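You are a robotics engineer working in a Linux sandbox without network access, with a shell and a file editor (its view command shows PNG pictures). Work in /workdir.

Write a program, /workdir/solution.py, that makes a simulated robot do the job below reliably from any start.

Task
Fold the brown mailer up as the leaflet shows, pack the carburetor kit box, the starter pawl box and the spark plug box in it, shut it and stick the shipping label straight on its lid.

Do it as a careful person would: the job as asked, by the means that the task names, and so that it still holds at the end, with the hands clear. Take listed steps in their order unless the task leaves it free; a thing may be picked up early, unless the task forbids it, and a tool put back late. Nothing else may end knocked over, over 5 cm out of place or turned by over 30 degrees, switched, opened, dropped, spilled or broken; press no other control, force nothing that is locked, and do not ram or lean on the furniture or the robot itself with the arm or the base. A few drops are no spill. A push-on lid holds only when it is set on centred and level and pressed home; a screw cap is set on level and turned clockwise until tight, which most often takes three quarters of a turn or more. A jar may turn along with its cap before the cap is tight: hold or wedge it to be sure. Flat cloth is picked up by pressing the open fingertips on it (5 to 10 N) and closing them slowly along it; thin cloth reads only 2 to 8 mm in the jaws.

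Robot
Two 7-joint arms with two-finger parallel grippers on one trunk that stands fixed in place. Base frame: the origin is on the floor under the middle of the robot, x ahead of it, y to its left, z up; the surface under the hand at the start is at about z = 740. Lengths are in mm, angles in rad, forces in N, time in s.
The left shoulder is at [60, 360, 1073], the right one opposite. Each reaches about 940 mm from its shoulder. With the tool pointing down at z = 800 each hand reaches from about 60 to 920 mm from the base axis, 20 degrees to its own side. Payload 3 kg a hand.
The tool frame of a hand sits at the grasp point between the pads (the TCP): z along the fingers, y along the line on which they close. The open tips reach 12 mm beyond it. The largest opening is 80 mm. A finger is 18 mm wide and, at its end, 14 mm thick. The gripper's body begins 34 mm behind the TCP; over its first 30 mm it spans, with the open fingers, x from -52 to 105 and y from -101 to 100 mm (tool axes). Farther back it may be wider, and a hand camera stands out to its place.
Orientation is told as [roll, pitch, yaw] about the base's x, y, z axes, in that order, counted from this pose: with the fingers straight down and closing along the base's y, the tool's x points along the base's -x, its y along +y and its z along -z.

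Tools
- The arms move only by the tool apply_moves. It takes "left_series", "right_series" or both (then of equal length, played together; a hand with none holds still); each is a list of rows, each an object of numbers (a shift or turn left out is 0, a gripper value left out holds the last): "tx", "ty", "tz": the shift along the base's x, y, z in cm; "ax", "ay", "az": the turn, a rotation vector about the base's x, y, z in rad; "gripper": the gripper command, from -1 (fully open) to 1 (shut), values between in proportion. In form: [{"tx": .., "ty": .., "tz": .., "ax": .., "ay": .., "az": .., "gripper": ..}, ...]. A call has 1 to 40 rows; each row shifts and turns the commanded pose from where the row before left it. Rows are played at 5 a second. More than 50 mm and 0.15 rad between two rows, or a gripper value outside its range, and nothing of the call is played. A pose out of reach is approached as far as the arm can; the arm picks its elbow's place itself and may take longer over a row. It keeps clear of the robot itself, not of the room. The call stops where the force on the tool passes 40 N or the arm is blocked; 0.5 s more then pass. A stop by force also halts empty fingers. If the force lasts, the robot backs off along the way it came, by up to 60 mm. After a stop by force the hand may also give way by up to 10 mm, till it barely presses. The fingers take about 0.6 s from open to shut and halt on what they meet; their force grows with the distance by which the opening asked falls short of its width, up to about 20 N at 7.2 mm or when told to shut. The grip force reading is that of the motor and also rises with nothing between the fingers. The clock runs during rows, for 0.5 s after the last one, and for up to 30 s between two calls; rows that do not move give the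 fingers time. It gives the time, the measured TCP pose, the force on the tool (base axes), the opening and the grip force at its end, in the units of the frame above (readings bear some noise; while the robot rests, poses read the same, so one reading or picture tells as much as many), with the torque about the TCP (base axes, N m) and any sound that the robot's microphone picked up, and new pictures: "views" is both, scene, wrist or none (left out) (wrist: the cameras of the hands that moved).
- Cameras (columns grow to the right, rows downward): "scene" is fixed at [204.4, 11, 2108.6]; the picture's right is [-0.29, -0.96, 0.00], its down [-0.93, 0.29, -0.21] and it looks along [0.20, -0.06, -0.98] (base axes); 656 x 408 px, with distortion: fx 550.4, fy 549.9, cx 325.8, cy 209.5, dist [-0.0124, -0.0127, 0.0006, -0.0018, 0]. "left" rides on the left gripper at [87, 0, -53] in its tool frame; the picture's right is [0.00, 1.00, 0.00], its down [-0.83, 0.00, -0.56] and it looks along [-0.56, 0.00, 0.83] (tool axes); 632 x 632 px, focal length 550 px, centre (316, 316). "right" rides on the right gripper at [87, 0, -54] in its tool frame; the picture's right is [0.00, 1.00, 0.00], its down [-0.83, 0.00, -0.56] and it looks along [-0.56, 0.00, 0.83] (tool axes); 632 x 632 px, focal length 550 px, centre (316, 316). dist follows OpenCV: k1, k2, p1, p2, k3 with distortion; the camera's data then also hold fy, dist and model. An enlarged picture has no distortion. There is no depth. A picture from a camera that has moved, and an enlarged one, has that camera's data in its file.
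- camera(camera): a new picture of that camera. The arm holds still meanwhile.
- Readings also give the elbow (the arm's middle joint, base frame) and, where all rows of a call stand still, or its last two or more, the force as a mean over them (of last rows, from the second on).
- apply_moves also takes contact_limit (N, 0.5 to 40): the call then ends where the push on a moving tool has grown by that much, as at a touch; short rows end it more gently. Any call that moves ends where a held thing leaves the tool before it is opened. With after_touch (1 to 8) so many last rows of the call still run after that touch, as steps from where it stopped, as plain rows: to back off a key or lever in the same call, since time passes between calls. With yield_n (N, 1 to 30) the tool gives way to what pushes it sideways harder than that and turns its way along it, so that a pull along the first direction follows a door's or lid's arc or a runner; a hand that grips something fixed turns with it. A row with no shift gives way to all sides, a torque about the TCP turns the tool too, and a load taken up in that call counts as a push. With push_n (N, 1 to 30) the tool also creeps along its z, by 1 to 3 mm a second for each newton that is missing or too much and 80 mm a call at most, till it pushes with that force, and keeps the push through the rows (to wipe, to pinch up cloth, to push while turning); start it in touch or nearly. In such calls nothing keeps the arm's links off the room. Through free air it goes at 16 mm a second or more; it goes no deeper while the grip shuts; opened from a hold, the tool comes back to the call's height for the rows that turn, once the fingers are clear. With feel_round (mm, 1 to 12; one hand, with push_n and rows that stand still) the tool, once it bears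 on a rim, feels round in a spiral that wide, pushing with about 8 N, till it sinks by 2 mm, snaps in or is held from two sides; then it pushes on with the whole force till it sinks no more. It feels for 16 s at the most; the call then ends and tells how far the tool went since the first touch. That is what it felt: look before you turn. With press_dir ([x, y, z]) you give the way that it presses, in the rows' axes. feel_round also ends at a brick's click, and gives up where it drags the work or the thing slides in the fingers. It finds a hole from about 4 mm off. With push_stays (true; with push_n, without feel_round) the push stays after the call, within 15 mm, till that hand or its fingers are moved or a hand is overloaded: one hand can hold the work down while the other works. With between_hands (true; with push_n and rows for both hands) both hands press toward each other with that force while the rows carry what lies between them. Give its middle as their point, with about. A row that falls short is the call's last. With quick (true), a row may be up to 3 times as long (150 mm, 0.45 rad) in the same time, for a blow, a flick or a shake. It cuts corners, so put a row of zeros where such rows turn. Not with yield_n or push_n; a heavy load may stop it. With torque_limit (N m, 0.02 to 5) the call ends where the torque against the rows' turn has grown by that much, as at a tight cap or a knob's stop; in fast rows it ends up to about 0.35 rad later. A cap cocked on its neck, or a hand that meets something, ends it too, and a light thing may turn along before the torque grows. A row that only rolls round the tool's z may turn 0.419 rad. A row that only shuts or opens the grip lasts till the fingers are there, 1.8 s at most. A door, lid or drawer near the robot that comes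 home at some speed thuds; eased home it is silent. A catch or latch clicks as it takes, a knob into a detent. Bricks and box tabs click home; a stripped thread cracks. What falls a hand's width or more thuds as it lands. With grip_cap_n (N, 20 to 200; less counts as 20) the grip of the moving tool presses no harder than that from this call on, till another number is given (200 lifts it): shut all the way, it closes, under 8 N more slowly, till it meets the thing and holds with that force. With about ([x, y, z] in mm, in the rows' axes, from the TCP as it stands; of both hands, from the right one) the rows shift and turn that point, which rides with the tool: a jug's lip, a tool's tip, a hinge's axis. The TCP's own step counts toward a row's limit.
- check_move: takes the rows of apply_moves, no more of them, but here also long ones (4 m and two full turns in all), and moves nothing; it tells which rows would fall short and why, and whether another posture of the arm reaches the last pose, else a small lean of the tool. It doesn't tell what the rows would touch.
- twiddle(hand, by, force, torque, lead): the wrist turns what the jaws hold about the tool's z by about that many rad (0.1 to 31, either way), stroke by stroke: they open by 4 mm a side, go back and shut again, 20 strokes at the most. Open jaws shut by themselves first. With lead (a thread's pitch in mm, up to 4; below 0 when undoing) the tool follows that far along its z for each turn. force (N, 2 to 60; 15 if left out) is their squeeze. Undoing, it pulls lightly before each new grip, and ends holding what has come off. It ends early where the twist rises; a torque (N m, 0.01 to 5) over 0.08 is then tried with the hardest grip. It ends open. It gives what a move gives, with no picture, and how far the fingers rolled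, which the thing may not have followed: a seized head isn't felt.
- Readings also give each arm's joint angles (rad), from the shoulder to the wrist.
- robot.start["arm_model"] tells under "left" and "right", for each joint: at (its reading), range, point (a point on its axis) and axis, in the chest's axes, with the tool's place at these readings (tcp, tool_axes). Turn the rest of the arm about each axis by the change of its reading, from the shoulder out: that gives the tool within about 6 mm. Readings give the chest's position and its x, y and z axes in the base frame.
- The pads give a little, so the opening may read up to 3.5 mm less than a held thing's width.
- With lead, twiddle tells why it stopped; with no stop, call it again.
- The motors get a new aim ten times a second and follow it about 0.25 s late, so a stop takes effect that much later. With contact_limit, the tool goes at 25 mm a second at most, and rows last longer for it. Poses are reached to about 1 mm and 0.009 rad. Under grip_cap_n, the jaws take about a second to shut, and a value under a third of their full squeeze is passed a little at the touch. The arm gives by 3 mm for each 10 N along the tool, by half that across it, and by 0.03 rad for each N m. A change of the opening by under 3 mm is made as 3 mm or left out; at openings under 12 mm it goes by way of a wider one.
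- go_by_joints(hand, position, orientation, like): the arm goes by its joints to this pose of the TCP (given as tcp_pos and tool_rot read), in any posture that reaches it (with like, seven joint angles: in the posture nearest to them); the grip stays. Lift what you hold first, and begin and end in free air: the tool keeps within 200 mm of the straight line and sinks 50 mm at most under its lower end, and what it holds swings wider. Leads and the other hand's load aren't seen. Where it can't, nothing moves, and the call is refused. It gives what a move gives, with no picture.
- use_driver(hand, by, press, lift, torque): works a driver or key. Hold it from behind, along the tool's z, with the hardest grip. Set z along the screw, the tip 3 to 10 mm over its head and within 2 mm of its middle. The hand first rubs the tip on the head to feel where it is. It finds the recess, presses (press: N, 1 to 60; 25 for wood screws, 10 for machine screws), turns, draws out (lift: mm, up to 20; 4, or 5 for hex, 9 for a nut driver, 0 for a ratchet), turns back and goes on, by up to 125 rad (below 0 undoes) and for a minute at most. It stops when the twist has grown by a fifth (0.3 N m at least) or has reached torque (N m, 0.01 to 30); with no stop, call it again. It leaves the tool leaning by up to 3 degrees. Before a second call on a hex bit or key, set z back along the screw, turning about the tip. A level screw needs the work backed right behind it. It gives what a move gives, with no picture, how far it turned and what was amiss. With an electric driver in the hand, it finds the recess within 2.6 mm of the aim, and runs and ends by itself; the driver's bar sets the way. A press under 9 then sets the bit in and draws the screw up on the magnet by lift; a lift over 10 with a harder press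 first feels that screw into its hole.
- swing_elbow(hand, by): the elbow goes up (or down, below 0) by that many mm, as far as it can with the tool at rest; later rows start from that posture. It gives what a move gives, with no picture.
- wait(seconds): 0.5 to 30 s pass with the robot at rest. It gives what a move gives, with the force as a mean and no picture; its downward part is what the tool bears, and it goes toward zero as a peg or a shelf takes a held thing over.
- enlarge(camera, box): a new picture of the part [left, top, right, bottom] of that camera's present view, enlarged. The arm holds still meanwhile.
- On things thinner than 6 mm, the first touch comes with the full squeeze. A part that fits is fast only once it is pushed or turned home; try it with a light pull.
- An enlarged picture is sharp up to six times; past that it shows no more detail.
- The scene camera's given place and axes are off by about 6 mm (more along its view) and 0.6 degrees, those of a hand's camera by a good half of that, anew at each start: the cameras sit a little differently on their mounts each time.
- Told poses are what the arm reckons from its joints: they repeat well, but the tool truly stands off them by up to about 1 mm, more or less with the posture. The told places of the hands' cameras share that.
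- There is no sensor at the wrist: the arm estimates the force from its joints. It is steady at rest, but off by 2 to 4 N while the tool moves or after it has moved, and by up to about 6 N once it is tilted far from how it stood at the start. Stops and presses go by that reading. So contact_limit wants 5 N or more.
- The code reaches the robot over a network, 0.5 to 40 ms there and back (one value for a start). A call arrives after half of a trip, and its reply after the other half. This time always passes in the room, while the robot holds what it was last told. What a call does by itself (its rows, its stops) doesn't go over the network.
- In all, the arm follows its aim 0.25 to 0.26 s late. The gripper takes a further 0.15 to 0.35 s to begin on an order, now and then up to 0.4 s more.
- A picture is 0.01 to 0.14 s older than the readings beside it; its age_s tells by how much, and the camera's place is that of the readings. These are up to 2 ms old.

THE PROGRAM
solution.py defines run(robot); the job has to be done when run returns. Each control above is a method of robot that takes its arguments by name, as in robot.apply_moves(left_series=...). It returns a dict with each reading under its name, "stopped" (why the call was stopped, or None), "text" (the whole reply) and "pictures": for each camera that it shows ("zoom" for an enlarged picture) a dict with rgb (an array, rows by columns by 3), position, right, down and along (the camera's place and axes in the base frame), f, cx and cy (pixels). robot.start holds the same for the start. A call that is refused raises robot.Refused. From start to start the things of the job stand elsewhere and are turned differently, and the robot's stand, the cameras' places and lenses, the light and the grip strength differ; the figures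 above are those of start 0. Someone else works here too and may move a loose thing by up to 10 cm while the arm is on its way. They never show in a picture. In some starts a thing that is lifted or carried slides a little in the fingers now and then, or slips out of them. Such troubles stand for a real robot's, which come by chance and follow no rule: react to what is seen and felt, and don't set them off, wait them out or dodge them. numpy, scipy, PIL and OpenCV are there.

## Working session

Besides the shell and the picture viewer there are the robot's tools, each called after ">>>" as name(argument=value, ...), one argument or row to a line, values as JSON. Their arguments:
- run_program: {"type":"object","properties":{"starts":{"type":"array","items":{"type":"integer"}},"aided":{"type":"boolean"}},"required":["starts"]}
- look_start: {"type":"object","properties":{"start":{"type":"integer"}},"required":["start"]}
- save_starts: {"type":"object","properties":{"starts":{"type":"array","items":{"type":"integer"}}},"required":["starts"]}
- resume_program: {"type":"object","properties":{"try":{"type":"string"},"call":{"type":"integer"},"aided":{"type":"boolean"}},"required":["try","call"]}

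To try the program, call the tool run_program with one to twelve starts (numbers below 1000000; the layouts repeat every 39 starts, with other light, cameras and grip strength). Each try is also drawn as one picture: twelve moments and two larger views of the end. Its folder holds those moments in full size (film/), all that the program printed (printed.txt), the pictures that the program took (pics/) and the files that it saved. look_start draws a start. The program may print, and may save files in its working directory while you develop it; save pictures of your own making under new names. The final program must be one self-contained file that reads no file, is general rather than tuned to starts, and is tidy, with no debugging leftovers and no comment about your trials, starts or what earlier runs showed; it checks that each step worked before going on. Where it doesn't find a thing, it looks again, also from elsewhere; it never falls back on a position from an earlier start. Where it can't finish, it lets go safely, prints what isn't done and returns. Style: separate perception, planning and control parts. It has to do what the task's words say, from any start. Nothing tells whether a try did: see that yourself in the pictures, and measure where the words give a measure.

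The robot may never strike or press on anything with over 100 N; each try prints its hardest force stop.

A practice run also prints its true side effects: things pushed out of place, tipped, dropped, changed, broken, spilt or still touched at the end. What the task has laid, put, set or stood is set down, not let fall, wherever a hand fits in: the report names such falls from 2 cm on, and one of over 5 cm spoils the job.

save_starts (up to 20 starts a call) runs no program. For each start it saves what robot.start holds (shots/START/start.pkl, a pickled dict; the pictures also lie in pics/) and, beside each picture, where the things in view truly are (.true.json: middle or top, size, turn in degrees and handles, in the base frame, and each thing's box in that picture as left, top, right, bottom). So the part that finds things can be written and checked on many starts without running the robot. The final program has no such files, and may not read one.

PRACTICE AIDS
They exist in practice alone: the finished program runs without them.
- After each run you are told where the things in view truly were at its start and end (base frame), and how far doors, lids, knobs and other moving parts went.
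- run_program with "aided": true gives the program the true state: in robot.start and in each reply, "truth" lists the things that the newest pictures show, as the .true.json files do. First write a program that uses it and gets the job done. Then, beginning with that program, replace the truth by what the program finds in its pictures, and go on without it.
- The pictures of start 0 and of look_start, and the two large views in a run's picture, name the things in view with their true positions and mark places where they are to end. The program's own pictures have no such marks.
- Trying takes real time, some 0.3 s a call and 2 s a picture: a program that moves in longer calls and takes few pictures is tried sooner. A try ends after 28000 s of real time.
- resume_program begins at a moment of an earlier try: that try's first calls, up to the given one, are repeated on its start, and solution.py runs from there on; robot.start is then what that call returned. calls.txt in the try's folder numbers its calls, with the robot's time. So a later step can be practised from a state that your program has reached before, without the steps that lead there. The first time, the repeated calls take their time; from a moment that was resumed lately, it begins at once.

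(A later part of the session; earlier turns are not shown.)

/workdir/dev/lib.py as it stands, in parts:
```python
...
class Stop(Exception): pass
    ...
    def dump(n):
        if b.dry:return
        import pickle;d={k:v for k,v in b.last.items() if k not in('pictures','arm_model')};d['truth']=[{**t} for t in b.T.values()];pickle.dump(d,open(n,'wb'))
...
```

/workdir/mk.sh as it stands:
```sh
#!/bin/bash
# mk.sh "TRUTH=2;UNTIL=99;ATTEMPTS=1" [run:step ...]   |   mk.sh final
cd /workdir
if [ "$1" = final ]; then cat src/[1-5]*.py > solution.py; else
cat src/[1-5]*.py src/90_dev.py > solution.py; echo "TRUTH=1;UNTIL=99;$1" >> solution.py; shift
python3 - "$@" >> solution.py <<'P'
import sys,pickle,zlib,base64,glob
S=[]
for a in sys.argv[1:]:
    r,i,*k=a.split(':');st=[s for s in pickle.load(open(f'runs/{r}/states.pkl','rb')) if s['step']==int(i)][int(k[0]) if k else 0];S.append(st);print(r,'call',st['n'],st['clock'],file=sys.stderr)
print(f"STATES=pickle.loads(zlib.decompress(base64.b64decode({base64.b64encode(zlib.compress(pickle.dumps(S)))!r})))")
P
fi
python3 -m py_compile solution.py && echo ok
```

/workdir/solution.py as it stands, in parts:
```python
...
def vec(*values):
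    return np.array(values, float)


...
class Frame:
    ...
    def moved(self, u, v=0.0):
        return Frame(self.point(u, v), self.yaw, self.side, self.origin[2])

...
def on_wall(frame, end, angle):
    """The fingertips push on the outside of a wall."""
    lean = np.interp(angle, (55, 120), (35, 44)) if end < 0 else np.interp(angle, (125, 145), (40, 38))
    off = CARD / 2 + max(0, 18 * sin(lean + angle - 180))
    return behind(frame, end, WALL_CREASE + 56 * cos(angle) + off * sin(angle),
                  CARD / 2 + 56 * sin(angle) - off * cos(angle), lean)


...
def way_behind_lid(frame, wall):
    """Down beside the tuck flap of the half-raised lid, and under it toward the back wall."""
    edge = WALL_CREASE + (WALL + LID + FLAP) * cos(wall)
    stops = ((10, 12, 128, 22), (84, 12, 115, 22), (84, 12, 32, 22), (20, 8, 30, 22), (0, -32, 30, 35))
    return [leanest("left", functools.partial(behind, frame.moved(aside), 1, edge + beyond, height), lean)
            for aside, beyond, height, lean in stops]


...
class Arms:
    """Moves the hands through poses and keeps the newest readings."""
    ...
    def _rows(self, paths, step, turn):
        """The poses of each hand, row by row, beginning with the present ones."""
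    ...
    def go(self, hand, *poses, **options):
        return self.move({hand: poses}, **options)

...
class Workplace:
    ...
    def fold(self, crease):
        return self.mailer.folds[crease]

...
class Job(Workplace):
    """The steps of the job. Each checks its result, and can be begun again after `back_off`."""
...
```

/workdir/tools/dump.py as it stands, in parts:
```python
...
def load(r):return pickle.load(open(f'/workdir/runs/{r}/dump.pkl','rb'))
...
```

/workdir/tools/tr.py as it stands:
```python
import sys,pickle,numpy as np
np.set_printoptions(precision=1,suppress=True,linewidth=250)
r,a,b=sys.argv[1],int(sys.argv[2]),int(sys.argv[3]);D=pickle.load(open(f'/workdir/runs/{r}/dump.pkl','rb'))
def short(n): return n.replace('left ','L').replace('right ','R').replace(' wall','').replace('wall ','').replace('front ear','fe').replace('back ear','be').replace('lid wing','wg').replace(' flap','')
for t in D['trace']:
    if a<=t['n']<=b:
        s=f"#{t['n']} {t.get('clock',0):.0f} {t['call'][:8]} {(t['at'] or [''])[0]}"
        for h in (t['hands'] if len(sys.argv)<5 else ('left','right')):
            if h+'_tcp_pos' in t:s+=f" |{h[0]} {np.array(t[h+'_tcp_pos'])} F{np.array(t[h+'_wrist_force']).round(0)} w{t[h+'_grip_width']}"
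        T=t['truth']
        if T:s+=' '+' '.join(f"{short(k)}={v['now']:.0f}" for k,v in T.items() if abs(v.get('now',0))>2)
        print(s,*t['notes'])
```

>>> resume_program(
  try="078_start83",
  call=160,
  aided=true,
)

```text
start 83: the program ran to its end; ended at 270 s after 25 calls; force stops 0; side effects: po box is still touched; po box back is still touched; po box lid is still touched; po box flap is still touched; picture: runs/079_start83/film.png
truly, at the start (base frame, mm): brown mailer middle [611.0, -67.0, 741.0], turned 170.0 degrees; carburetor kit box middle [511.0, 129.0, 748.0], turned 5.0 degrees; brown mailer inside top [610.0, -71.0, 743.0], turned 170.0 degrees; starter pawl box middle [731.0, 233.0, 748.0], turned -130.0 degrees; spark plug box middle [632.0, 219.0, 751.0], turned 133.0 degrees; shipping label middle [519.0, -459.0, 815.0], turned -116.0 degrees; brown mailer lid middle [578.0, -250.0, 741.0], turned to -0.0 degrees (shut 90.0, open 0.0); brown mailer tuck flap middle [562.0, -338.0, 741.0], turned to -0.0 degrees (shut 90.0, open 0.0); brown mailer right lid wing middle [468.0, -231.0, 741.0], turned to 0.0 degrees (shut 90.0, open 0.0); brown mailer back wall middle [594.0, -160.0, 741.0], turned to -0.0 degrees (shut 90.0, open 0.0); brown mailer left lid wing middle [687.0, -271.0, 741.0], turned to 0.0 degrees (shut 90.0, open 0.0); label feeder middle [549.0, -474.0, 777.0], turned -116.0 degrees; brown mailer right back ear middle [474.0, -136.0, 741.0], turned to 0.0 degrees (shut 90.0, open 0.0); brown mailer left back ear middle [715.0, -180.0, 741.0], turned to 0.0 degrees (shut 90.0, open 0.0); brown mailer right front ear middle [507.0, 46.0, 741.0], turned to -0.0 degrees (shut 90.0, open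 0.0); brown mailer front wall middle [628.0, 25.0, 741.0], turned to 0.0 degrees (shut 90.0, open 0.0)
truly, at the end (base frame, mm): brown mailer middle [427.0, -29.0, 741.0], turned -91.0 degrees; carburetor kit box middle [444.0, 275.0, 748.0], turned 5.0 degrees; brown mailer inside top [431.0, -29.0, 743.0], turned -91.0 degrees; starter pawl box middle [724.0, 296.0, 748.0], turned -130.0 degrees; spark plug box middle [602.0, 275.0, 751.0], turned 133.0 degrees; shipping label middle [519.0, -459.0, 815.0], turned -116.0 degrees; brown mailer back wall middle [463.0, -30.0, 762.0], turned to 140.9 degrees (shut 90.0, open 0.0); brown mailer front wall middle [362.0, -28.0, 774.0], turned to 83.3 degrees (shut 90.0, open 0.0); brown mailer lid middle [437.0, -29.0, 842.0], turned to -50.1 degrees (shut 90.0, open 0.0); brown mailer left back ear middle [470.0, 92.0, 766.0], turned to -11.7 degrees (shut 90.0, open 0.0); brown mailer left lid wing middle [439.0, 82.0, 843.0], turned to 0.1 degrees (shut 90.0, open 0.0); brown mailer left front ear middle [361.0, 94.0, 772.0], turned to -6.8 degrees (shut 90.0, open 0.0); brown mailer left outer wall middle [429.0, 102.0, 742.0], turned to 0.0 degrees (shut 90.0, open 0.0); brown mailer left wall top middle [430.0, 138.0, 742.0], turned to 0.0 degrees (shut 90.0, open 0.0); brown mailer right outer wall middle [424.0, -160.0, 741.0], turned to 0.0 degrees (shut 90.0, open 0.0); brown mailer tuck flap middle [438.0, -30.0, 931.0], turned to -3.7 degrees (shut 90.0, open 0.0)
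truly, parts that move: brown mailer lid turns from 90 (shut) to 0 (open) degrees: -0 at the start, -50.1 to 9.6 on the way, -50.1 at the end; brown mailer tuck flap turns from 90 (shut) to 0 (open) degrees: -0 at the start, -3.9 to 1.2 on the way, -3.7 at the end; brown mailer right lid wing turns from 90 (shut) to 0 (open) degrees: 0 at the start, 0 to 1.9 on the way, 1.3 at the end; brown mailer back wall turns from 90 (shut) to 0 (open) degrees: -0 at the start, -0 to 140.9 on the way, 140.9 at the end; brown mailer left lid wing turns from 90 (shut) to 0 (open) degrees: 0 at the start, 0 to 0.1 on the way, 0.1 at the end; brown mailer right back ear turns from 90 (shut) to 0 (open) degrees: 0 at the start, 0 to 0.2 on the way, 0.1 at the end; brown mailer left back ear turns from 90 (shut) to 0 (open) degrees: 0 at the start, -11.7 to 0 on the way, -11.7 at the end; brown mailer right front ear turns from 90 (shut) to 0 (open) degrees: -0 at the start, -19.6 to -0 on the way, -6.8 at the end
80 L [ 1.   2.2 -3.1] R [397.2  -9.7 756.7] [ 0.7  0.5 24.1] [-0.04, 0.12, -0.04] 82.5 3.4 [427.0, -29.0, 741.0]
90 L [ 3.4  2.2 -2. ] R [397.2  -9.7 756.7] [ 0.9  0.7 23.5] [-0.03, 0.11, -0.04] 90.4 1.3 [427.0, -29.0, 741.0]
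100 L [ 2.5  1.5 -0.3] R [397.2  -9.7 756.7] [ 0.9  0.8 23.6] [-0.03, 0.11, -0.06] 99.8 1.3 [427.0, -29.0, 741.0]
105 L [ 3.8  0.8 -0.1] R [397.2  -9.7 756.7] [ 0.8  0.7 23.8] [-0.03, 0.12, -0.04] 104.1 -2.5 [427.0, -29.0, 741.0]
110 L [6.5 0.3 0. ] R [397.1  -9.7 756.7] [ 1.   0.7 24.1] [-0.04, 0.13, -0.04] 107.9 -7.2 [427.0, -29.0, 741.0]
115 L [8.1 0.9 1.6] R [397.1  -9.7 756.7] [ 1.   0.6 24.1] [-0.03, 0.12, -0.03] 112.1 -12.7 [427.0, -29.0, 741.0]
120 L [8.1 1.3 2.6] R [397.1  -9.7 756.7] [ 1.2  0.7 24.1] [-0.03, 0.12, -0.04] 116.7 -18.6 [427.0, -29.0, 741.0]
124 L [7.6 0.2 2.7] R [397.1  -9.7 756.7] [ 1.1  0.5 24. ] [-0.04, 0.12, -0.02] 121.3 -24.7 [427.0, -29.0, 741.0]
128 L [7.6 1.1 2.2] R [397.1  -9.7 756.7] [ 1.2  1.  24. ] [-0.03, 0.11, -0.04] 124.8 -29.5 [427.0, -29.0, 741.0]
132 L [8.  3.8 1.7] R [397.   -9.7 756.7] [ 1.2  0.8 23.7] [-0.04, 0.11, -0.01] 129.4 -35.5 [427.0, -29.0, 741.0]
136 L [7.  2.9 3.5] R [396.9  -9.7 756.7] [ 0.8  0.5 24.3] [-0.04, 0.12, -0.02] 132.8 -40.0 [427.0, -29.0, 741.0]
140 L [5.8 4.  5.9] R [396.9  -9.7 756.7] [ 0.5 -0.3 24.9] [-0.06, 0.13, -0.03] 135.6 -43.6 [427.0, -29.0, 741.0]
145 L [6.8 2.5 8.7] R [396.9  -9.7 756.7] [ 0.6  0.3 24.6] [-0.04, 0.12, -0.01] 138.4 -47.0 [427.0, -29.0, 741.0]
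150 L [ 7.6  3.  11. ] R [396.9  -9.7 756.7] [ 0.9  0.6 23.8] [-0.03, 0.12, -0.02] 140.9 -50.1 [427.0, -29.0, 741.0]
undone [] 270s
```

```bash
cd /workdir && cat > /tmp/probe.py <<'P'
def probe(self):
    def show(tag):
        r = self.arms.readings; T = self.arms.robot.T
        print(tag, 'L', vec(*r['left_tcp_pos']), vec(*r['left_wrist_force']), 'R', vec(*r['right_tcp_pos']), vec(*r['right_wrist_force']), np.round(r['right_wrist_torque'], 2).tolist(), T['back wall']['now'], T['lid']['now'], T['brown mailer']['centre'])
    frame = self.frame("left").moved(32)
    way = way_behind_lid(frame, self.fold("back wall"))
    self.arms.go("left", *way, step=15)
    for angles in SPLIT:
        try:
            self.arms.go("left", *[on_wall(frame, 1, a) for a in angles], step=5)
        except Failed as e:
            print(self.arms.readings['text'][:1500]); raise
        finally:
            show(angles)
Job.fold_back_wall = probe
Job.back_off = lambda *a: None
P
./mk.sh "TRUTH=0;UNTIL=5;ATTEMPTS=1;SPLIT=[(80, 90, 100, 110, 120, 130, 140, 145, 150)]" 078_start83:4 && cat /tmp/probe.py >> solution.py
```

```text
ok078_start83 call 160 248.9
```

>>> resume_program(
  try="078_start83",
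  call=160,
  aided=true,
)

```text
start 83: the program ran to its end; ended at 263 s after 4 calls; force stops 0; side effects: po box is still touched; po box back is still touched; po box lid is still touched; po box flap is still touched; picture: runs/080_start83/film.png
truly, at the start (base frame, mm): brown mailer middle [611.0, -67.0, 741.0], turned 170.0 degrees; carburetor kit box middle [511.0, 129.0, 748.0], turned 5.0 degrees; brown mailer inside top [610.0, -71.0, 743.0], turned 170.0 degrees; starter pawl box middle [731.0, 233.0, 748.0], turned -130.0 degrees; spark plug box middle [632.0, 219.0, 751.0], turned 133.0 degrees; shipping label middle [519.0, -459.0, 815.0], turned -116.0 degrees; brown mailer lid middle [578.0, -250.0, 741.0], turned to -0.0 degrees (shut 90.0, open 0.0); brown mailer tuck flap middle [562.0, -338.0, 741.0], turned to -0.0 degrees (shut 90.0, open 0.0); brown mailer right lid wing middle [468.0, -231.0, 741.0], turned to 0.0 degrees (shut 90.0, open 0.0); brown mailer back wall middle [594.0, -160.0, 741.0], turned to -0.0 degrees (shut 90.0, open 0.0); brown mailer left lid wing middle [687.0, -271.0, 741.0], turned to 0.0 degrees (shut 90.0, open 0.0); label feeder middle [549.0, -474.0, 777.0], turned -116.0 degrees; brown mailer right back ear middle [474.0, -136.0, 741.0], turned to 0.0 degrees (shut 90.0, open 0.0); brown mailer left back ear middle [715.0, -180.0, 741.0], turned to 0.0 degrees (shut 90.0, open 0.0); brown mailer right front ear middle [507.0, 46.0, 741.0], turned to -0.0 degrees (shut 90.0, open 0.0); brown mailer front wall middle [628.0, 25.0, 741.0], turned to 0.0 degrees (shut 90.0, open 0.0)
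truly, at the end (base frame, mm): brown mailer middle [427.0, -29.0, 741.0], turned -91.0 degrees; carburetor kit box middle [444.0, 275.0, 748.0], turned 5.0 degrees; starter pawl box middle [724.0, 296.0, 748.0], turned -130.0 degrees; spark plug box middle [602.0, 275.0, 751.0], turned 133.0 degrees; shipping label middle [519.0, -459.0, 815.0], turned -116.0 degrees; brown mailer back wall middle [463.0, -30.0, 762.0], turned to 140.6 degrees (shut 90.0, open 0.0); brown mailer front wall middle [362.0, -28.0, 774.0], turned to 83.3 degrees (shut 90.0, open 0.0); brown mailer lid middle [437.0, -30.0, 843.0], turned to -49.7 degrees (shut 90.0, open 0.0); brown mailer left back ear middle [470.0, 92.0, 765.0], turned to -10.7 degrees (shut 90.0, open 0.0); brown mailer left lid wing middle [440.0, 82.0, 843.0], turned to 0.1 degrees (shut 90.0, open 0.0); brown mailer left front ear middle [361.0, 94.0, 772.0], turned to -6.8 degrees (shut 90.0, open 0.0); brown mailer left outer wall middle [430.0, 102.0, 742.0], turned to 0.0 degrees (shut 90.0, open 0.0); brown mailer left wall top middle [430.0, 138.0, 742.0], turned to 0.0 degrees (shut 90.0, open 0.0); brown mailer right outer wall middle [424.0, -160.0, 741.0], turned to 0.0 degrees (shut 90.0, open 0.0); brown mailer tuck flap middle [438.0, -30.0, 931.0], turned to -3.8 degrees (shut 90.0, open 0.0); brown mailer right back ear middle [465.0, -152.0, 765.0], turned to -10.7 degrees (shut 90.0, open 0.0)
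truly, parts that move: brown mailer lid turns from 90 (shut) to 0 (open) degrees: -0 at the start, -49.7 to 0.7 on the way, -49.7 at the end; brown mailer tuck flap turns from 90 (shut) to 0 (open) degrees: -0 at the start, -3.9 to 1.2 on the way, -3.8 at the end; brown mailer right lid wing turns from 90 (shut) to 0 (open) degrees: 0 at the start, 0 to 1.3 on the way, 1.3 at the end; brown mailer back wall turns from 90 (shut) to 0 (open) degrees: -0 at the start, -0 to 140.6 on the way, 140.6 at the end; brown mailer left lid wing turns from 90 (shut) to 0 (open) degrees: 0 at the start, 0 to 0.1 on the way, 0.1 at the end; brown mailer right back ear turns from 90 (shut) to 0 (open) degrees: 0 at the start, -10.7 to 0.2 on the way, -10.7 at the end; brown mailer left back ear turns from 90 (shut) to 0 (open) degrees: 0 at the start, -10.7 to 0 on the way, -10.7 at the end; brown mailer right front ear turns from 90 (shut) to 0 (open) degrees: -0 at the start, -0 to -0 on the way, -0 at the end
(80, 90, 100, 110, 120, 130, 140, 145, 150) L [461.6   1.9 782.5] [ 8.   1.4 10.4] R [396.8  -9.9 756.7] [ 1.1  0.4 24.4] [-0.04, 0.11, -0.04] 140.6 -49.7 [427.0, -29.0, 741.0]
undone [] 263s
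```

```bash
cd /workdir && python3 tools/tr.py 078_start83 153 166 b | cut -c1-200; grep -n "^16[0-3]\b" runs/078_start83/calls.txt | cut -c1-300; python3 - <<'P'
import pickle
D=pickle.load(open('/workdir/runs/078_start83/dump.pkl','rb'))
for t in D['trace']:
    if t['n'] in (161,162,163): print(t['n'],t['right_wrist_torque'],t['left_wrist_torque'],t['right_tool_rot'],{k:v.get('centre') for k,v in t['truth'].items() if 'mailer' in k or 'box' in k})
P
```

```text
#153 233 apply_mo press:1796 |l [697.6   9.2 835.9] F[ 0.  2. -2.] w79.9 |r [397.3 -10.  756.6] F[ 1. -4. 27.] w0.0 front=83 Lfe=-7 lid=10 back=13 Rfe=-7
#154 234 apply_mo press:1796 |l [697.6   9.2 835.9] F[ 0.  1. -2.] w79.9 |r [397.3 -10.  756.6] F[ 1.  0. 26.] w0.0 front=83 Lfe=-7 lid=10 back=13 Rfe=-7
#155 240 apply_mo raise_lid:2091 |l [503.9  -6.6 955. ] F[ 1.  0. -2.] w79.7 |r [397.2 -10.  756.7] F[ 1.  1. 24.] w0.0 front=83 lid=9 back=86 Lfe=-7 Rfe=-7
#156 245 wait raise_lid:2092 |l [504.   -6.5 954.9] F[ 1.  0. -1.] w79.7 |r [397.2  -9.9 756.7] F[ 1.  1. 24.] w0.0 front=83 lid=9 back=86 Lfe=-7 Rfe=-7
#157 249 apply_mo raise_lid:2093 |l [673.9  -2.1 876.5] F[-0.  2. -2.] w14.0 |r [397.1  -9.9 756.7] F[ 1.  1. 24.] w0.0 front=83 Lfe=-7 back=42 Rfe=-7
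#158 0 enlarge look:1733 front=83 Lfe=-7 back=42 Rfe=-7
#159 0 camera look:1733 front=83 Lfe=-7 back=42 Rfe=-7
#160 0 camera look:1733 front=83 Lfe=-7 back=42 Rfe=-7
#161 256 apply_mo fold_back_wall:2107 |l [652.2  -3.1 777.4] F[-0.  1. -2.] w14.0 |r [397.1  -9.9 756.7] F[ 1.  2. 23.] w0.0 front=83 Lfe=-7 back=42 Rfe=-7
#162 264 apply_mo fold_back_wall:2108 |l [480.4   1.7 796. ] F[ 0.  1. -2.] w14.0 |r [396.   -9.8 757.3] F[-1. -1.  4.] w10.0 back=82 front=83 Lfe=-7 STOP stopped in row 38 (right hand): the force on 
#163 272 apply_mo back_off:1890 |l [652.9  -3.2 778.1] F[-1.  1. -2.] w14.0 |r [395.9  -9.8 757.3] F[-0.  0.  1.] w0.0 back=47 front=83 Lfe=-7 lid=-3
#164 277 apply_mo back_off:1890 |l [675.4  -2.9 876.9] F[ 0.  1. -1.] w14.0 |r [395.9  -9.6 757.3] F[-1.  1.  0.] w0.0 back=46 front=83 Lfe=-7 lid=-3
#165 282 apply_mo back_off:1890 |l [505.   -7.  955.7] F[ 1.  1. -1.] w79.9 |r [395.9  -9.6 757.4] F[-1.  1.  2.] w0.0 back=78 front=83 Lfe=-7
#166 289 apply_mo back_off:1890 |l [699.2   8.  837. ] F[-1.  1. -1.] w79.9 |r [395.9  -9.6 757.3] F[-0.  2.  1.] w0.0 back=47 front=83 Lfe=-7 lid=-3
160:160 249.0 s camera
161:161 256.1 s apply_moves
162:162 264.1 s apply_moves
163:163 272.2 s apply_moves
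161 [-0.02, 0.12, -0.02] [-0.2, -0.01, 0.11] [0.002, -0.244, -0.019] {'brown mailer': [427.0, -29.0, 741.0], 'carburetor kit box': [444.0, 275.0, 748.0], 'starter pawl box': [724.0, 296.0, 748.0], 'spark plug box': [602.0, 275.0, 751.0]}
162 [0.01, 0.08, 0.06] [-0.15, 0.06, 0.27] [0.0, -0.241, -0.018] {'brown mailer': [387.0, -32.0, 741.0], 'carburetor kit box': [444.0, 275.0, 748.0], 'starter pawl box': [724.0, 296.0, 748.0], 'spark plug box': [602.0, 275.0, 751.0]}
163 [-0.02, 0.18, 0.03] [-0.16, -0.04, 0.17] [0.0, -0.241, -0.018] {'brown mailer': [386.0, -32.0, 741.0], 'carburetor kit box': [444.0, 275.0, 748.0], 'starter pawl box': [724.0, 296.0, 748.0], 'spark plug box': [602.0, 275.0, 751.0]}
```

View /workdir/runs/078_start83/film/07_264s.png

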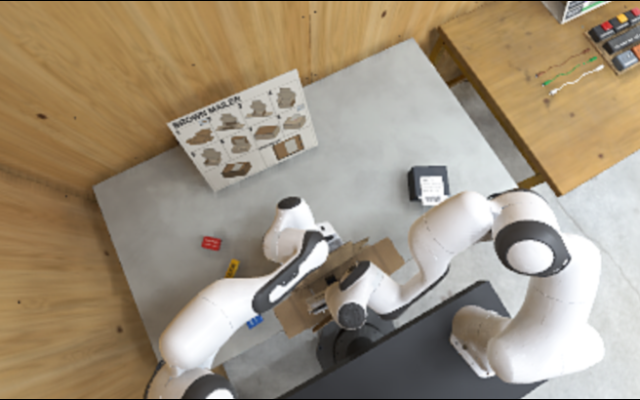

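```bash
cd /workdir && cat > /tmp/sl.py <<'P'
import pickle,numpy as np,glob,sys
np.set_printoptions(precision=0,suppress=True,linewidth=250)
for f in sorted(glob.glob(f'runs/{sys.argv[1]}/dump.pkl')):
    D=pickle.load(open(f,'rb'));tr=D['trace']
    ii=[i for i,t in enumerate(tr) if any(a.startswith('shut_lid') for a in t['at']) and t['hands'] and t['call']=='apply_moves']
    if not ii: continue
    print(f)
    L=[l for l in D['looks'] if l['n']<=tr[ii[0]]['n']][-1];m0=np.array((L['true'] or L['expected'])[:3])
    for i in ii[:int(sys.argv[2])]:
        t=tr[i];h=t['hands'][0];o='left' if h=='right' else 'right';T=t['truth'];v=T.get('brown mailer')
        print(' ',t['n'],t['at'][0],h[0],np.array(t[h+'_tcp_pos'])-[m0[0],m0[1],740],np.degrees(t[h+'_tool_rot']),'F',np.array(t[h+'_wrist_force']),'w',t[h+'_grip_width'],'oF',np.array(t[o+'_wrist_force']),v and np.array([*v['centre'][:2],v['yaw']])-m0,{k[:2]+k[-2:]:round(T[k]['now']) for k in ('back wall','lid','tuck flap','left lid wing','right lid wing','front wall') if k in T},[n[:26] for n in t['notes']])
P
python3 /tmp/sl.py '078_start87' 5; python3 /tmp/sl.py '078_start116' 5;python3 /tmp/sl.py '078_start96' 20 | grep -v "let_go\|withdraw"; python3 /tmp/sl.py '078_start84' 7; python3 /tmp/sl.py '078_start106' 7; sed -n 462,530p src/30_planning.py
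```

```text
runs/078_start87/dump.pkl
  488 tuck_in:2283 l [ 70.  33. 244.] [ 34.   8. -85.] F [ 1. -1. -1.] w 59.8 oF [ 0. -2. 19.] [ 0. -0.  0.] {'ball': 91, 'liid': -28, 'tuap': 62, 'leng': 86, 'ring': 86, 'frll': 90} []
  491 tuck_in:2286 l [ 78.  15. 183.] [-24.   0. -90.] F [ 1. -0.  4.] w 37.4 oF [-1. -3. 19.] [ 0. -0.  0.] {'ball': 91, 'liid': -12, 'tuap': 114, 'leng': 86, 'ring': 86, 'frll': 90} []
  492 tuck_in:2288 l [-37.  17.  95.] [ 32.   0. -91.] F [-2. -3.  3.] w 40.7 oF [-1. -3. 18.] [-1. -0.  0.] {'liid': 68, 'tuap': 119, 'leng': 89, 'ring': 89, 'frll': 90} []
  493 tuck_in:2292 l [-42.  18.  98.] [ 15.  -0. -91.] F [ 2.  0. -0.] w 56.1 oF [ 2. -2.  0.] [-2.  1.  0.] {'liid': 69, 'tuap': 103, 'leng': 89, 'ring': 89, 'frll': 89} ['STOP stopped in row 7 (rig']
  511 hold_rim:2259 r [  57. -251.  188.] [ 0. -6. 90.] F [-1. -2.  2.] w 39.9 oF [ 0. -2. -0.] [28. -0. -1.] {'liid': 37, 'tuap': 69, 'leng': 87, 'ring': 87} []
runs/078_start116/dump.pkl
  494 tuck_in:2283 l [ 76.  32. 245.] [ 34.   8. -86.] F [ 0.  1. -1.] w 59.8 oF [ 1. -2. 18.] [-0. -0.  0.] {'ball': 90, 'liid': -27, 'tuap': 63, 'leng': 88, 'ring': 88, 'frll': 90} []
  499 tuck_in:2286 l [ 76.  13. 182.] [-24.   0. -92.] F [1. 0. 4.] w 37.2 oF [ 1. -2. 17.] [-0. -0.  0.] {'ball': 91, 'liid': -11, 'tuap': 115, 'leng': 88, 'ring': 88, 'frll': 90} []
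  500 tuck_in:2288 l [-35.  16.  95.] [ 32.  -0. -92.] F [-2.  1.  7.] w 41.8 oF [-1. -2. 18.] [-0. -0.  0.] {'liid': 68, 'tuap': 120, 'leng': 89, 'ring': 89, 'frll': 89} []
  501 tuck_in:2292 l [-43.  17.  97.] [ 14.   0. -92.] F [-1. -0.  1.] w 55.9 oF [ 0. -2.  2.] [-1.  1.  0.] {'liid': 70, 'tuap': 103, 'leng': 89, 'ring': 89, 'frll': 89} ['STOP stopped in row 8 (rig']
  519 hold_rim:2259 r [  51. -251.  187.] [ 0. -6. 90.] F [ 0. -3. -1.] w 39.8 oF [-1. -1.  2.] [30.  2. -1.] {'liid': 38, 'tuap': 70, 'leng': 88, 'ring': 88} []
runs/078_start96/dump.pkl
  461 tuck_in:2283 l [ 74.  32. 245.] [ 34.   8. -86.] F [-1. -1.  2.] w 58.9 oF [-0. -1. 20.] [-0. -0.  0.] {'ball': 90, 'liid': -27, 'tuap': 62, 'leng': 87, 'ring': 87, 'frll': 90} []
  464 tuck_in:2286 l [ 73.  13. 182.] [-23.   0. -91.] F [ 1. -2.  2.] w 37.1 oF [ 0. -0. 19.] [-0. -0.  0.] {'ball': 91, 'liid': -10, 'tuap': 114, 'leng': 87, 'ring': 87, 'frll': 90} []
  465 tuck_in:2288 l [ -0.  15. 152.] [ -1.  -0. -91.] F [ 2. -1.  4.] w 32.0 oF [2. 0. 3.] [-4.  2.  0.] {'ball': 91, 'liid': 28, 'tuap': 130, 'leng': 87, 'ring': 87, 'frll': 90} ['STOP stopped in row 13 (ri']
  482 hold_rim:2259 r [  59. -251.  187.] [ 0. -6. 90.] F [1. 1. 1.] w 39.7 oF [0. 1. 1.] [ 1.  5. -2.] {'leng': 87, 'ring': 87} []
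  488 hold_rim:2261 r [ -30. -104.   84.] [  0. -38.  87.] F [-0.  3.  3.] w 39.7 oF [0. 0. 1.] [ 1.  5. -2.] {'ball': 89, 'liid': 0, 'tuap': 70, 'leng': 87, 'ring': 87, 'frll': 90} []
  489 hold_rim:2262 r [ -30. -105.   73.] [  0. -38.  87.] F [-1.  3. 16.] w 39.7 oF [ 0. -0.  1.] [ 1.  5. -2.] {'ball': 89, 'liid': 0, 'tuap': 70, 'leng': 87, 'ring': 87, 'frll': 90} []
  490 hold_rim:2262 r [ -30. -104.   73.] [ -0. -38.  87.] F [ 2.  2. 17.] w 39.7 oF [ 0. -0.  1.] [ 1.  5. -2.] {'ball': 89, 'liid': 0, 'tuap': 70, 'leng': 87, 'ring': 87, 'frll': 90} []
  491 tuck_in:2283 l [ 41. 251. 187.] [  0.  -6. -90.] F [ 0. -0.  1.] w 62.1 oF [ 1.  2. 17.] [ 1.  5. -2.] {'ball': 89, 'liid': 0, 'tuap': 70, 'leng': 87, 'ring': 87, 'frll': 90} []
  495 tuck_in:2286 l [ 23.  18. 168.] [ -9.  -0. -93.] F [ 0. -1.  5.] w 40.3 oF [ 2.  1. 17.] [ 1.  5. -2.] {'ball': 90, 'liid': 16, 'tuap': 114, 'leng': 87, 'ring': 87, 'frll': 90} []
  496 tuck_in:2288 l [-35.  22.  96.] [ 32.  -0. -93.] F [-0. -1.  4.] w 42.6 oF [0. 2. 2.] [ 2.  5. -2.] {'liid': 67, 'tuap': 118, 'leng': 89, 'ring': 89, 'frll': 90} ['STOP stopped in row 13 (ri']
  513 hold_rim:2259 r [  58. -247.  187.] [ 0. -6. 90.] F [-1.  1.  0.] w 39.7 oF [ 0. -1.  2.] [29.  4. -3.] {'liid': 33, 'tuap': 71, 'leng': 87, 'ring': 87} []
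  519 hold_rim:2261 r [  -4. -103.   84.] [  0. -38.  86.] F [0. 4. 1.] w 39.7 oF [-1. -2.  2.] [29.  4. -3.] {'ball': 90, 'liid': 33, 'tuap': 71, 'leng': 87, 'ring': 87, 'frll': 90} []
  520 hold_rim:2262 r [  -4. -104.   74.] [  0. -38.  86.] F [ 0.  2. 16.] w 40.0 oF [-1. -2.  2.] [29.  4. -3.] {'ball': 90, 'liid': 33, 'tuap': 71, 'leng': 87, 'ring': 87, 'frll': 90} []
  521 hold_rim:2262 r [  -4. -104.   74.] [  0. -38.  86.] F [-1.  2. 19.] w 40.0 oF [-1. -2.  2.] [29.  4. -3.] {'ball': 90, 'liid': 33, 'tuap': 71, 'leng': 87, 'ring': 87, 'frll': 90} []
  522 tuck_in:2283 l [ 43. 256. 187.] [  0.  -6. -90.] F [-1. -2.  2.] w 65.0 oF [-0.  2. 19.] [29.  4. -3.] {'ball': 90, 'liid': 33, 'tuap': 71, 'leng': 87, 'ring': 87, 'frll': 90} []
  526 tuck_in:2286 l [ 13.  20. 136.] [ 10.   0. -94.] F [-2. -2.  4.] w 43.5 oF [-0.  1. 19.] [30.  4. -3.] {'ball': 90, 'liid': 46, 'tuap': 113, 'leng': 88, 'ring': 89, 'frll': 90} []
  527 tuck_in:2288 l [-7. 21. 95.] [ 32.  -0. -94.] F [-2. -0.  5.] w 41.0 oF [ 0.  2. 19.] [30.  4. -3.] {'liid': 70, 'tuap': 117, 'leng': 89, 'ring': 89, 'frll': 90} []
  528 tuck_in:2292 l [-28.  23.  87.] [ 10.  -0. -94.] F [ 0. -1.  4.] w 56.3 oF [ 0.  2. 19.] [29.  5. -3.] {'liid': 81, 'tuap': 98, 'leng': 89, 'ring': 89, 'frll': 89} []
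  529 shut_lid:2304 l [-31.  24.  85.] [  0.  -0. -94.] F [-0. -1.  0.] w 56.3 oF [ 0.  2. 19.] [29.  5. -3.] {'liid': 86, 'tuap': 93, 'leng': 89, 'ring': 89, 'frll': 89} []
  530 shut_lid:2305 l [-31.  24.  77.] [  0.  -0. -94.] F [ 1. -1.  2.] w 56.3 oF [ 0.  2. 19.] [29.  5. -3.] {'liid': 91, 'tuap': 89, 'leng': 89, 'ring': 89, 'frll': 89} []
runs/078_start84/dump.pkl
  476 tuck_in:2283 l [ 74.  34. 244.] [ 34.   8. -84.] F [-1.  1. -1.] w 59.7 oF [ 1. -1. 16.] [ 0.  0. -0.] {'ball': 91, 'liid': -28, 'tuap': 63, 'leng': 86, 'ring': 88, 'frll': 90} []
  481 tuck_in:2286 l [ 77.  16. 183.] [-24.   0. -89.] F [ 2. -1.  4.] w 37.2 oF [ 0. -2. 18.] [ 0.  0. -0.] {'ball': 91, 'liid': -10, 'tuap': 114, 'leng': 86, 'ring': 88, 'frll': 90} []
  482 tuck_in:2288 l [-36.  15.  96.] [ 32.  -0. -89.] F [-3.  0.  4.] w 42.6 oF [ 1. -4. 17.] [0. 0. 1.] {'liid': 67, 'tuap': 120, 'leng': 89, 'ring': 89, 'frll': 90} []
  483 tuck_in:2292 l [-57.  15.  88.] [ 10.  -0. -89.] F [ 2. -2.  3.] w 55.9 oF [ 2. -1. 15.] [-1.  0.  1.] {'liid': 80, 'tuap': 98, 'leng': 89, 'ring': 89, 'frll': 90} []
  484 shut_lid:2304 l [-59.  15.  86.] [  0.  -0. -90.] F [-1. -0.  3.] w 55.9 oF [ 0. -5. 17.] [-1.  0.  1.] {'liid': 85, 'tuap': 94, 'leng': 89, 'ring': 89, 'frll': 89} []
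  485 shut_lid:2305 l [-59.  15.  78.] [  0.  -0. -90.] F [ 0. -0.  4.] w 55.9 oF [ 2. -1. 17.] [-1.  0.  1.] {'liid': 90, 'tuap': 90, 'leng': 89, 'ring': 89, 'frll': 89} []
  486 shut_lid:2306 l [-60.  15. 153.] [  0.  -0. -90.] F [-1. -1.  0.] w 55.9 oF [ 2. -1. 16.] [-1.  0.  1.] {'ball': 91, 'liid': 90, 'tuap': 90, 'leng': 89, 'ring': 89, 'frll': 89} []
runs/078_start106/dump.pkl
  491 tuck_in:2283 l [ 75.  32. 245.] [ 35.   8. -85.] F [ 1. -1. -2.] w 59.7 oF [ 0. -2. 18.] [-0.  0.  1.] {'ball': 90, 'liid': -29, 'tuap': 62, 'leng': 87, 'ring': 87, 'frll': 90} []
  496 tuck_in:2286 l [ 78.  14. 182.] [-25.   0. -91.] F [ 0. -0.  5.] w 37.1 oF [ 1. -2. 18.] [-0.  0.  1.] {'ball': 91, 'liid': -11, 'tuap': 114, 'leng': 87, 'ring': 87, 'frll': 90} []
  497 tuck_in:2288 l [-37.  16.  95.] [ 32.  -0. -91.] F [-3. -1.  0.] w 41.2 oF [ 0. -2. 18.] [-0.  0.  1.] {'liid': 68, 'tuap': 119, 'leng': 89, 'ring': 89, 'frll': 90} []
  498 tuck_in:2292 l [-58.  16.  88.] [ 10.  -0. -91.] F [-0. -2.  2.] w 56.3 oF [ 1. -2. 18.] [-0.  0.  1.] {'liid': 80, 'tuap': 98, 'leng': 89, 'ring': 89, 'frll': 89} []
  499 shut_lid:2304 l [-60.  16.  85.] [  0.   0. -91.] F [-0. -1.  1.] w 56.3 oF [ 1. -2. 17.] [-0.  0.  1.] {'liid': 86, 'tuap': 94, 'leng': 89, 'ring': 89, 'frll': 89} []
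  500 shut_lid:2305 l [-60.  15.  78.] [  0.   0. -91.] F [ 1. -1.  2.] w 56.3 oF [ 1. -1. 17.] [-0.  0.  1.] {'liid': 90, 'tuap': 89, 'leng': 89, 'ring': 89, 'frll': 89} []
  501 shut_lid:2306 l [-60.  16. 152.] [  0.   0. -91.] F [ 0. -0.  0.] w 56.3 oF [ 1. -2. 18.] [-0.  0.  1.] {'ball': 91, 'liid': 90, 'tuap': 89, 'ring': 89, 'frll': 89} []
class Lid:
    """The lid's hinge, its way up from there, its inward normal and its flap's crease."""

    def __init__(self, wall, slope):
        self.wall, self.slope = wall, slope
        self.hinge = vec(0, WALL_CREASE + WALL * cos(wall), CARD / 2 + WALL * sin(wall))
        self.up, self.inward = vec(0, cos(slope), sin(slope)), vec(0, -sin(slope), cos(slope))
        self.crease = self.hinge + LID * self.up

    @classmethod
    def of(cls, mailer):
        return cls(mailer.folds["back wall"], mailer.folds["back wall"] + mailer.folds["lid"])

    def at(self, slope):
        return Lid(self.wall, slope)


def flap_pinch(frame, outward, lid, flap, radius, width):
    """The fingers round the tuck flap, `radius` from its crease, with the hand slanted `outward`."""
    way = vec(0, cos(lid.slope + flap), sin(lid.slope + flap))
    return frame.aimed(lid.crease + radius * way + 45 * X, -way * cos(outward) - X * sin(outward),
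                       (0, -way[2], way[1]), width)


def on_wing(frame, lid, angle, back=0):
    """A finger on the outside of a lid wing."""
    def ways(angle):
        return cos(angle) * X + sin(angle) * lid.inward, sin(angle) * X - cos(angle) * lid.inward

    (along, outside), (hand_along, hand_outside) = ways(angle), ways(np.clip(angle, 0, 90))
    lean = np.interp(angle, (0, 90, 150), (18, 28, 52))
    fingers = -cos(lean) * lid.up - sin(lean) * hand_along
    touch = (lid.hinge + WING_CREASE * X + 72 * lid.up + np.interp(angle, (90, 130), (41, 46)) * along
             + CARD / 2 * outside)
    return frame.aimed(touch - back * fingers, fingers, -hand_outside, 30,
                       (np.interp(angle, (85, 100), (0, -9)), -15, TIP))


def rim_holder(frame, height):
    return frame.pose(96, -25, height, 90, (38, 0), 40, (-9, 0, TIP))


def peg(frame, lid, flap, loose=0, back=0):
    """One fingertip on the tuck flap and one on the lid, which keeps the flap folded."""
    def pose(rake):
        spread = 180 - flap - rake
        way = vec(0, cos(lid.slope + flap), sin(lid.slope + flap))
        fingers = vec(0, cos(lid.slope + 180 - rake), sin(lid.slope + 180 - rake))
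        width = 34 * sin(spread) + max(0, 34 * cos(spread)) * np.tan(np.radians(rake)) + 3.4 + loose
        touch = lid.crease + 34 * way + CARD / 2 * vec(0, way[2], -way[1]) + 15 * X
        touch -= (back + max(0, -FINGER * np.tan(np.radians(90 - spread)))) * fingers
        return frame.aimed(touch, fingers, (0, fingers[2], -fingers[1]), width, (0, width / 2, TIP))

    best = np.interp(lid.slope, (55, 90, 120, 160), (0, 18, 33, 38))
    return leanest(frame.hand, lambda spare: pose(best - 15 + spare), 15)


def on_lid(frame, v, height, lean=0, width=56):
    """The back fingertip on the lid."""
    return frame.pose(15, v, height, 90, (0, -lean), width, (0, -width / 2, TIP))


# ---- the label


NIP_REACH = 37                           # the held label's middle lies this far beyond the fingertips
LABEL_SAG = 12                           # and its far end hangs down this far
LABEL_SHOWN, LABEL_LAID = (-7, 125), (-35, 14)           # v and height of the fingertips over the lid
LABEL_PINNED = 38                        # v at which the left hand holds its far end down
```

```bash
cd /workdir && grep -h -o "stopped in row [0-9]* ([a-z ]*): the force on the tool passed its limit at [0-9]* N" runs/*/printed.txt | sed 's/stopped in row [0-9]* //' | sort | uniq -c; grep -H "STOP.*passed its limit" runs/*/log.txt | sed 's/the force on the tool passed its limit//; s/(the readings.*//; s/runs.//; s/.log.txt//' | cut -c1-140 | tail -50
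```

```text
     18 (left hand): the force on the tool passed its limit at 40 N
      1 (left hand): the force on the tool passed its limit at 41 N
      1 (left hand): the force on the tool passed its limit at 43 N
      1 (left hand): the force on the tool passed its limit at 51 N
      1 (left hand): the force on the tool passed its limit at 52 N
      1 (left hand): the force on the tool passed its limit at 54 N
     52 (right hand): the force on the tool passed its limit at 40 N
      2 (right hand): the force on the tool passed its limit at 41 N
      1 (right hand): the force on the tool passed its limit at 42 N
      1 (right hand): the force on the tool passed its limit at 43 N
      1 (right hand): the force on the tool passed its limit at 44 N
      2 (right hand): the force on the tool passed its limit at 48 N
      2 (right hand): the force on the tool passed its limit at 50 N
      1 (right hand): the force on the tool passed its limit at 51 N
      1 (right hand): the force on the tool passed its limit at 52 N
      1 (right hand): the force on the tool passed its limit at 56 N
068_start19:#135 219s ['back_off:1455'] STOP stopped in row 1 (right hand):  at 40 N 
069_start14:#128 198s ['raise_lid:1647'] left hand out of reach, approached as far as the arm can: row 34 (row 34: the arm would meet the ot
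069_start14:#129 198s ['back_off:1460'] STOP stopped in row 1 (right hand):  at 40 N 
069_start19:#273 469s ['roll_side:1738'] STOP stopped in row 3 (left hand):  at 54 N 
069_start2:#128 184s ['raise_lid:1647'] STOP stopped in row 34 (right hand):  at 40 N 
069_start24:#69 104s ['stroke:1537'] STOP stopped in row 10 (right hand):  at 40 N 
069_start27:#94 147s ['raise_lid:1647'] STOP stopped in row 34 (right hand):  at 40 N 
069_start35:#73 104s ['stroke:1537'] STOP stopped in row 7 (right hand):  at 40 N 
070_start14:#514 780s ['shut_lid:1992'] STOP stopped in row 11 (left hand):  at 52 N 
070_start19:#136 207s ['fold_back_wall:1827'] STOP stopped in row 7 (right hand):  at 40 N 
070_start19:#167 262s ['fold_back_wall:1827'] STOP stopped in row 4 (right hand):  at 40 N 
070_start20:#497 786s ['shut_lid:1994'] STOP stopped in row 18 (left hand):  at 40 N 
070_start20:#527 825s ['shut_lid:1992'] STOP stopped in row 11 (left hand):  at 40 N 
070_start23:#121 180s ['press:1534'] STOP stopped in row 1 (right hand):  at 40 N 
070_start23:#361 592s ['roll_side:1917'] STOP stopped in row 3 (left hand):  at 51 N 
070_start24:#332 555s ['roll_side:1917'] STOP stopped in row 4 (right hand):  at 51 N 
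070_start24:#333 556s ['back_off:1617'] STOP stopped in row 2 (right hand):  at 44 N 
070_start25:#133 202s ['fold_back_wall:1827'] STOP stopped in row 8 (right hand):  at 40 N 
070_start25:#164 257s ['fold_back_wall:1827'] STOP stopped in row 6 (right hand):  at 40 N 
070_start27:#441 701s ['shut_lid:1994'] STOP stopped in row 18 (left hand):  at 43 N 
070_start27:#473 743s ['shut_lid:1994'] STOP stopped in row 13 (right hand):  at 50 N 
070_start32:#107 149s ['raise_lid:1807'] STOP stopped in row 13 (right hand):  at 52 N 
070_start32:#108 150s ['back_off:1617'] STOP stopped in row 3 (right hand):  at 43 N 
070_start32:#142 195s ['raise_lid:1807'] STOP stopped in row 13 (right hand):  at 56 N 
070_start32:#145 204s ['back_off:1617'] STOP stopped in row 12 (right hand):  at 41 N 
070_start34:#52 72s ['stroke:1692'] STOP stopped in row 5 (left hand):  at 40 N 
070_start34:#129 187s ['fold_back_wall:1827'] STOP stopped in row 8 (right hand):  at 40 N 
070_start34:#160 244s ['fold_back_wall:1827'] STOP stopped in row 6 (right hand):  at 40 N 
070_start7:#138 202s ['fold_back_wall:1827'] STOP stopped in row 8 (right hand):  at 40 N 
070_start7:#169 256s ['fold_back_wall:1827'] STOP stopped in row 6 (right hand):  at 40 N 
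071_start19:#55 85s ['stroke:1844'] STOP stopped in row 14 (right hand):  at 40 N 
071_start20:#544 856s ['shut_lid:2152'] STOP stopped in row 13 (left hand):  at 40 N 
071_start23:#63 99s ['stroke:1844'] STOP stopped in row 15 (left hand):  at 40 N 
071_start25:#66 95s ['stroke:1844'] STOP stopped in row 8 (right hand):  at 40 N 
071_start25:#88 120s ['stroke:1844'] STOP stopped in row 5 (right hand):  at 40 N 
073_start14:#540 832s ['tuck_in:2245'] STOP stopped in row 3 (right hand):  at 40 N 
073_start25:#53 75s ['stroke:1926'] STOP stopped in row 9 (right hand):  at 40 N 
073_start25:#54 77s ['back_off:1851'] STOP stopped in row 7 (left hand):  at 40 N 
073_start25:#87 120s ['stroke:1926'] STOP stopped in row 13 (right hand):  at 40 N 
073_start25:#88 122s ['back_off:1851'] STOP stopped in row 5 (left hand):  at 40 N 
073_start32:#76 106s ['stroke:1926'] STOP stopped in row 6 (left hand):  at 40 N 
073_start32:#77 108s ['back_off:1851'] STOP stopped in row 4 (left hand):  at 40 N 
077_start55:#473 749s ['tuck_in:2250'] STOP stopped in row 5 (right hand):  at 40 N 
077_start55:#508 801s ['tuck_in:2250'] STOP stopped in row 6 (right hand):  at 40 N 
078_start116:#501 795s ['tuck_in:2292'] STOP stopped in row 8 (right hand):  at 40 N 
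078_start83:#162 264s ['fold_back_wall:2108'] STOP stopped in row 38 (right hand):  at 40 N 
078_start83:#197 345s ['fold_back_wall:2108'] STOP stopped in row 40 (right hand):  at 40 N 
078_start87:#493 783s ['tuck_in:2292'] STOP stopped in row 7 (right hand):  at 40 N 
078_start96:#465 749s ['tuck_in:2288'] STOP stopped in row 13 (right hand):  at 40 N 
078_start96:#496 796s ['tuck_in:2288'] STOP stopped in row 13 (right hand):  at 40 N 
```

```bash
cd /workdir && cat > /tmp/probe.py <<'P'
real_move = Arms.move
def slow_move(self, paths, step=40, turn=8, carrying=False, **options):
    if sys._getframe(2).f_code.co_name != 'tuck_in' or sys._getframe(2).f_lineno < LINE: return real_move(self, paths, step, turn, carrying, **options)
    (hand, rows), = self._rows(paths, step, turn).items()
    for k in range(1, len(rows), CH):
        try: real_move(self, {hand: rows[k:k + CH]}, 50, 9)
        finally:
            r = self.readings; T = self.robot.T; m = vec(*T['brown mailer']['centre'])
            print(k, 'L', (vec(*r['left_tcp_pos']) - m).round(0), vec(*r['left_wrist_force']).round(0), r['left_grip_width'], 'R', (vec(*r['right_tcp_pos']) - m), vec(*r['right_wrist_force']).round(0), np.round(r['right_wrist_torque'], 1).tolist(), [round(T[k]['now']) for k in ('lid', 'tuck flap', 'right lid wing')], m[:2])
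Arms.move = slow_move
Job.back_off = lambda *a: None
P
./mk.sh "TRUTH=0;UNTIL=18;ATTEMPTS=1;CH=1;LINE=2287" 078_start87:17 && cat /tmp/probe.py >> solution.py; sed -n 2286,2293p solution.py
```

```text
ok
        self.arms.go(hand, *[peg(frame, lid.at(slope), angle, loose) for slope, angle, loose in
                             zip(slopes, (flap, 85, 100, 114), (25, 16, 8, 2))], step=8)
        self.arms.go(hand, *[peg(frame, lid.at(slope), 116) for slope in (100, 110, 120, 130, 140, 150, 155, 160)
                             if slope > slopes[-1]], step=9)
        pegged = self.arms.aim[hand]
        _, v, z = frame.local(pegged.p + pegged.axes @ vec(0, -SIDE[hand] * pegged.width / 2, TIP))
        self.arms.go(hand, on_lid(frame, v - 1, z - 1, 18, pegged.width), on_lid(frame, v - 3, z - 3, 14),
                     on_lid(frame, -28, 80, 10), step=4, turn=5)
078_start87 call 487 767.9
```

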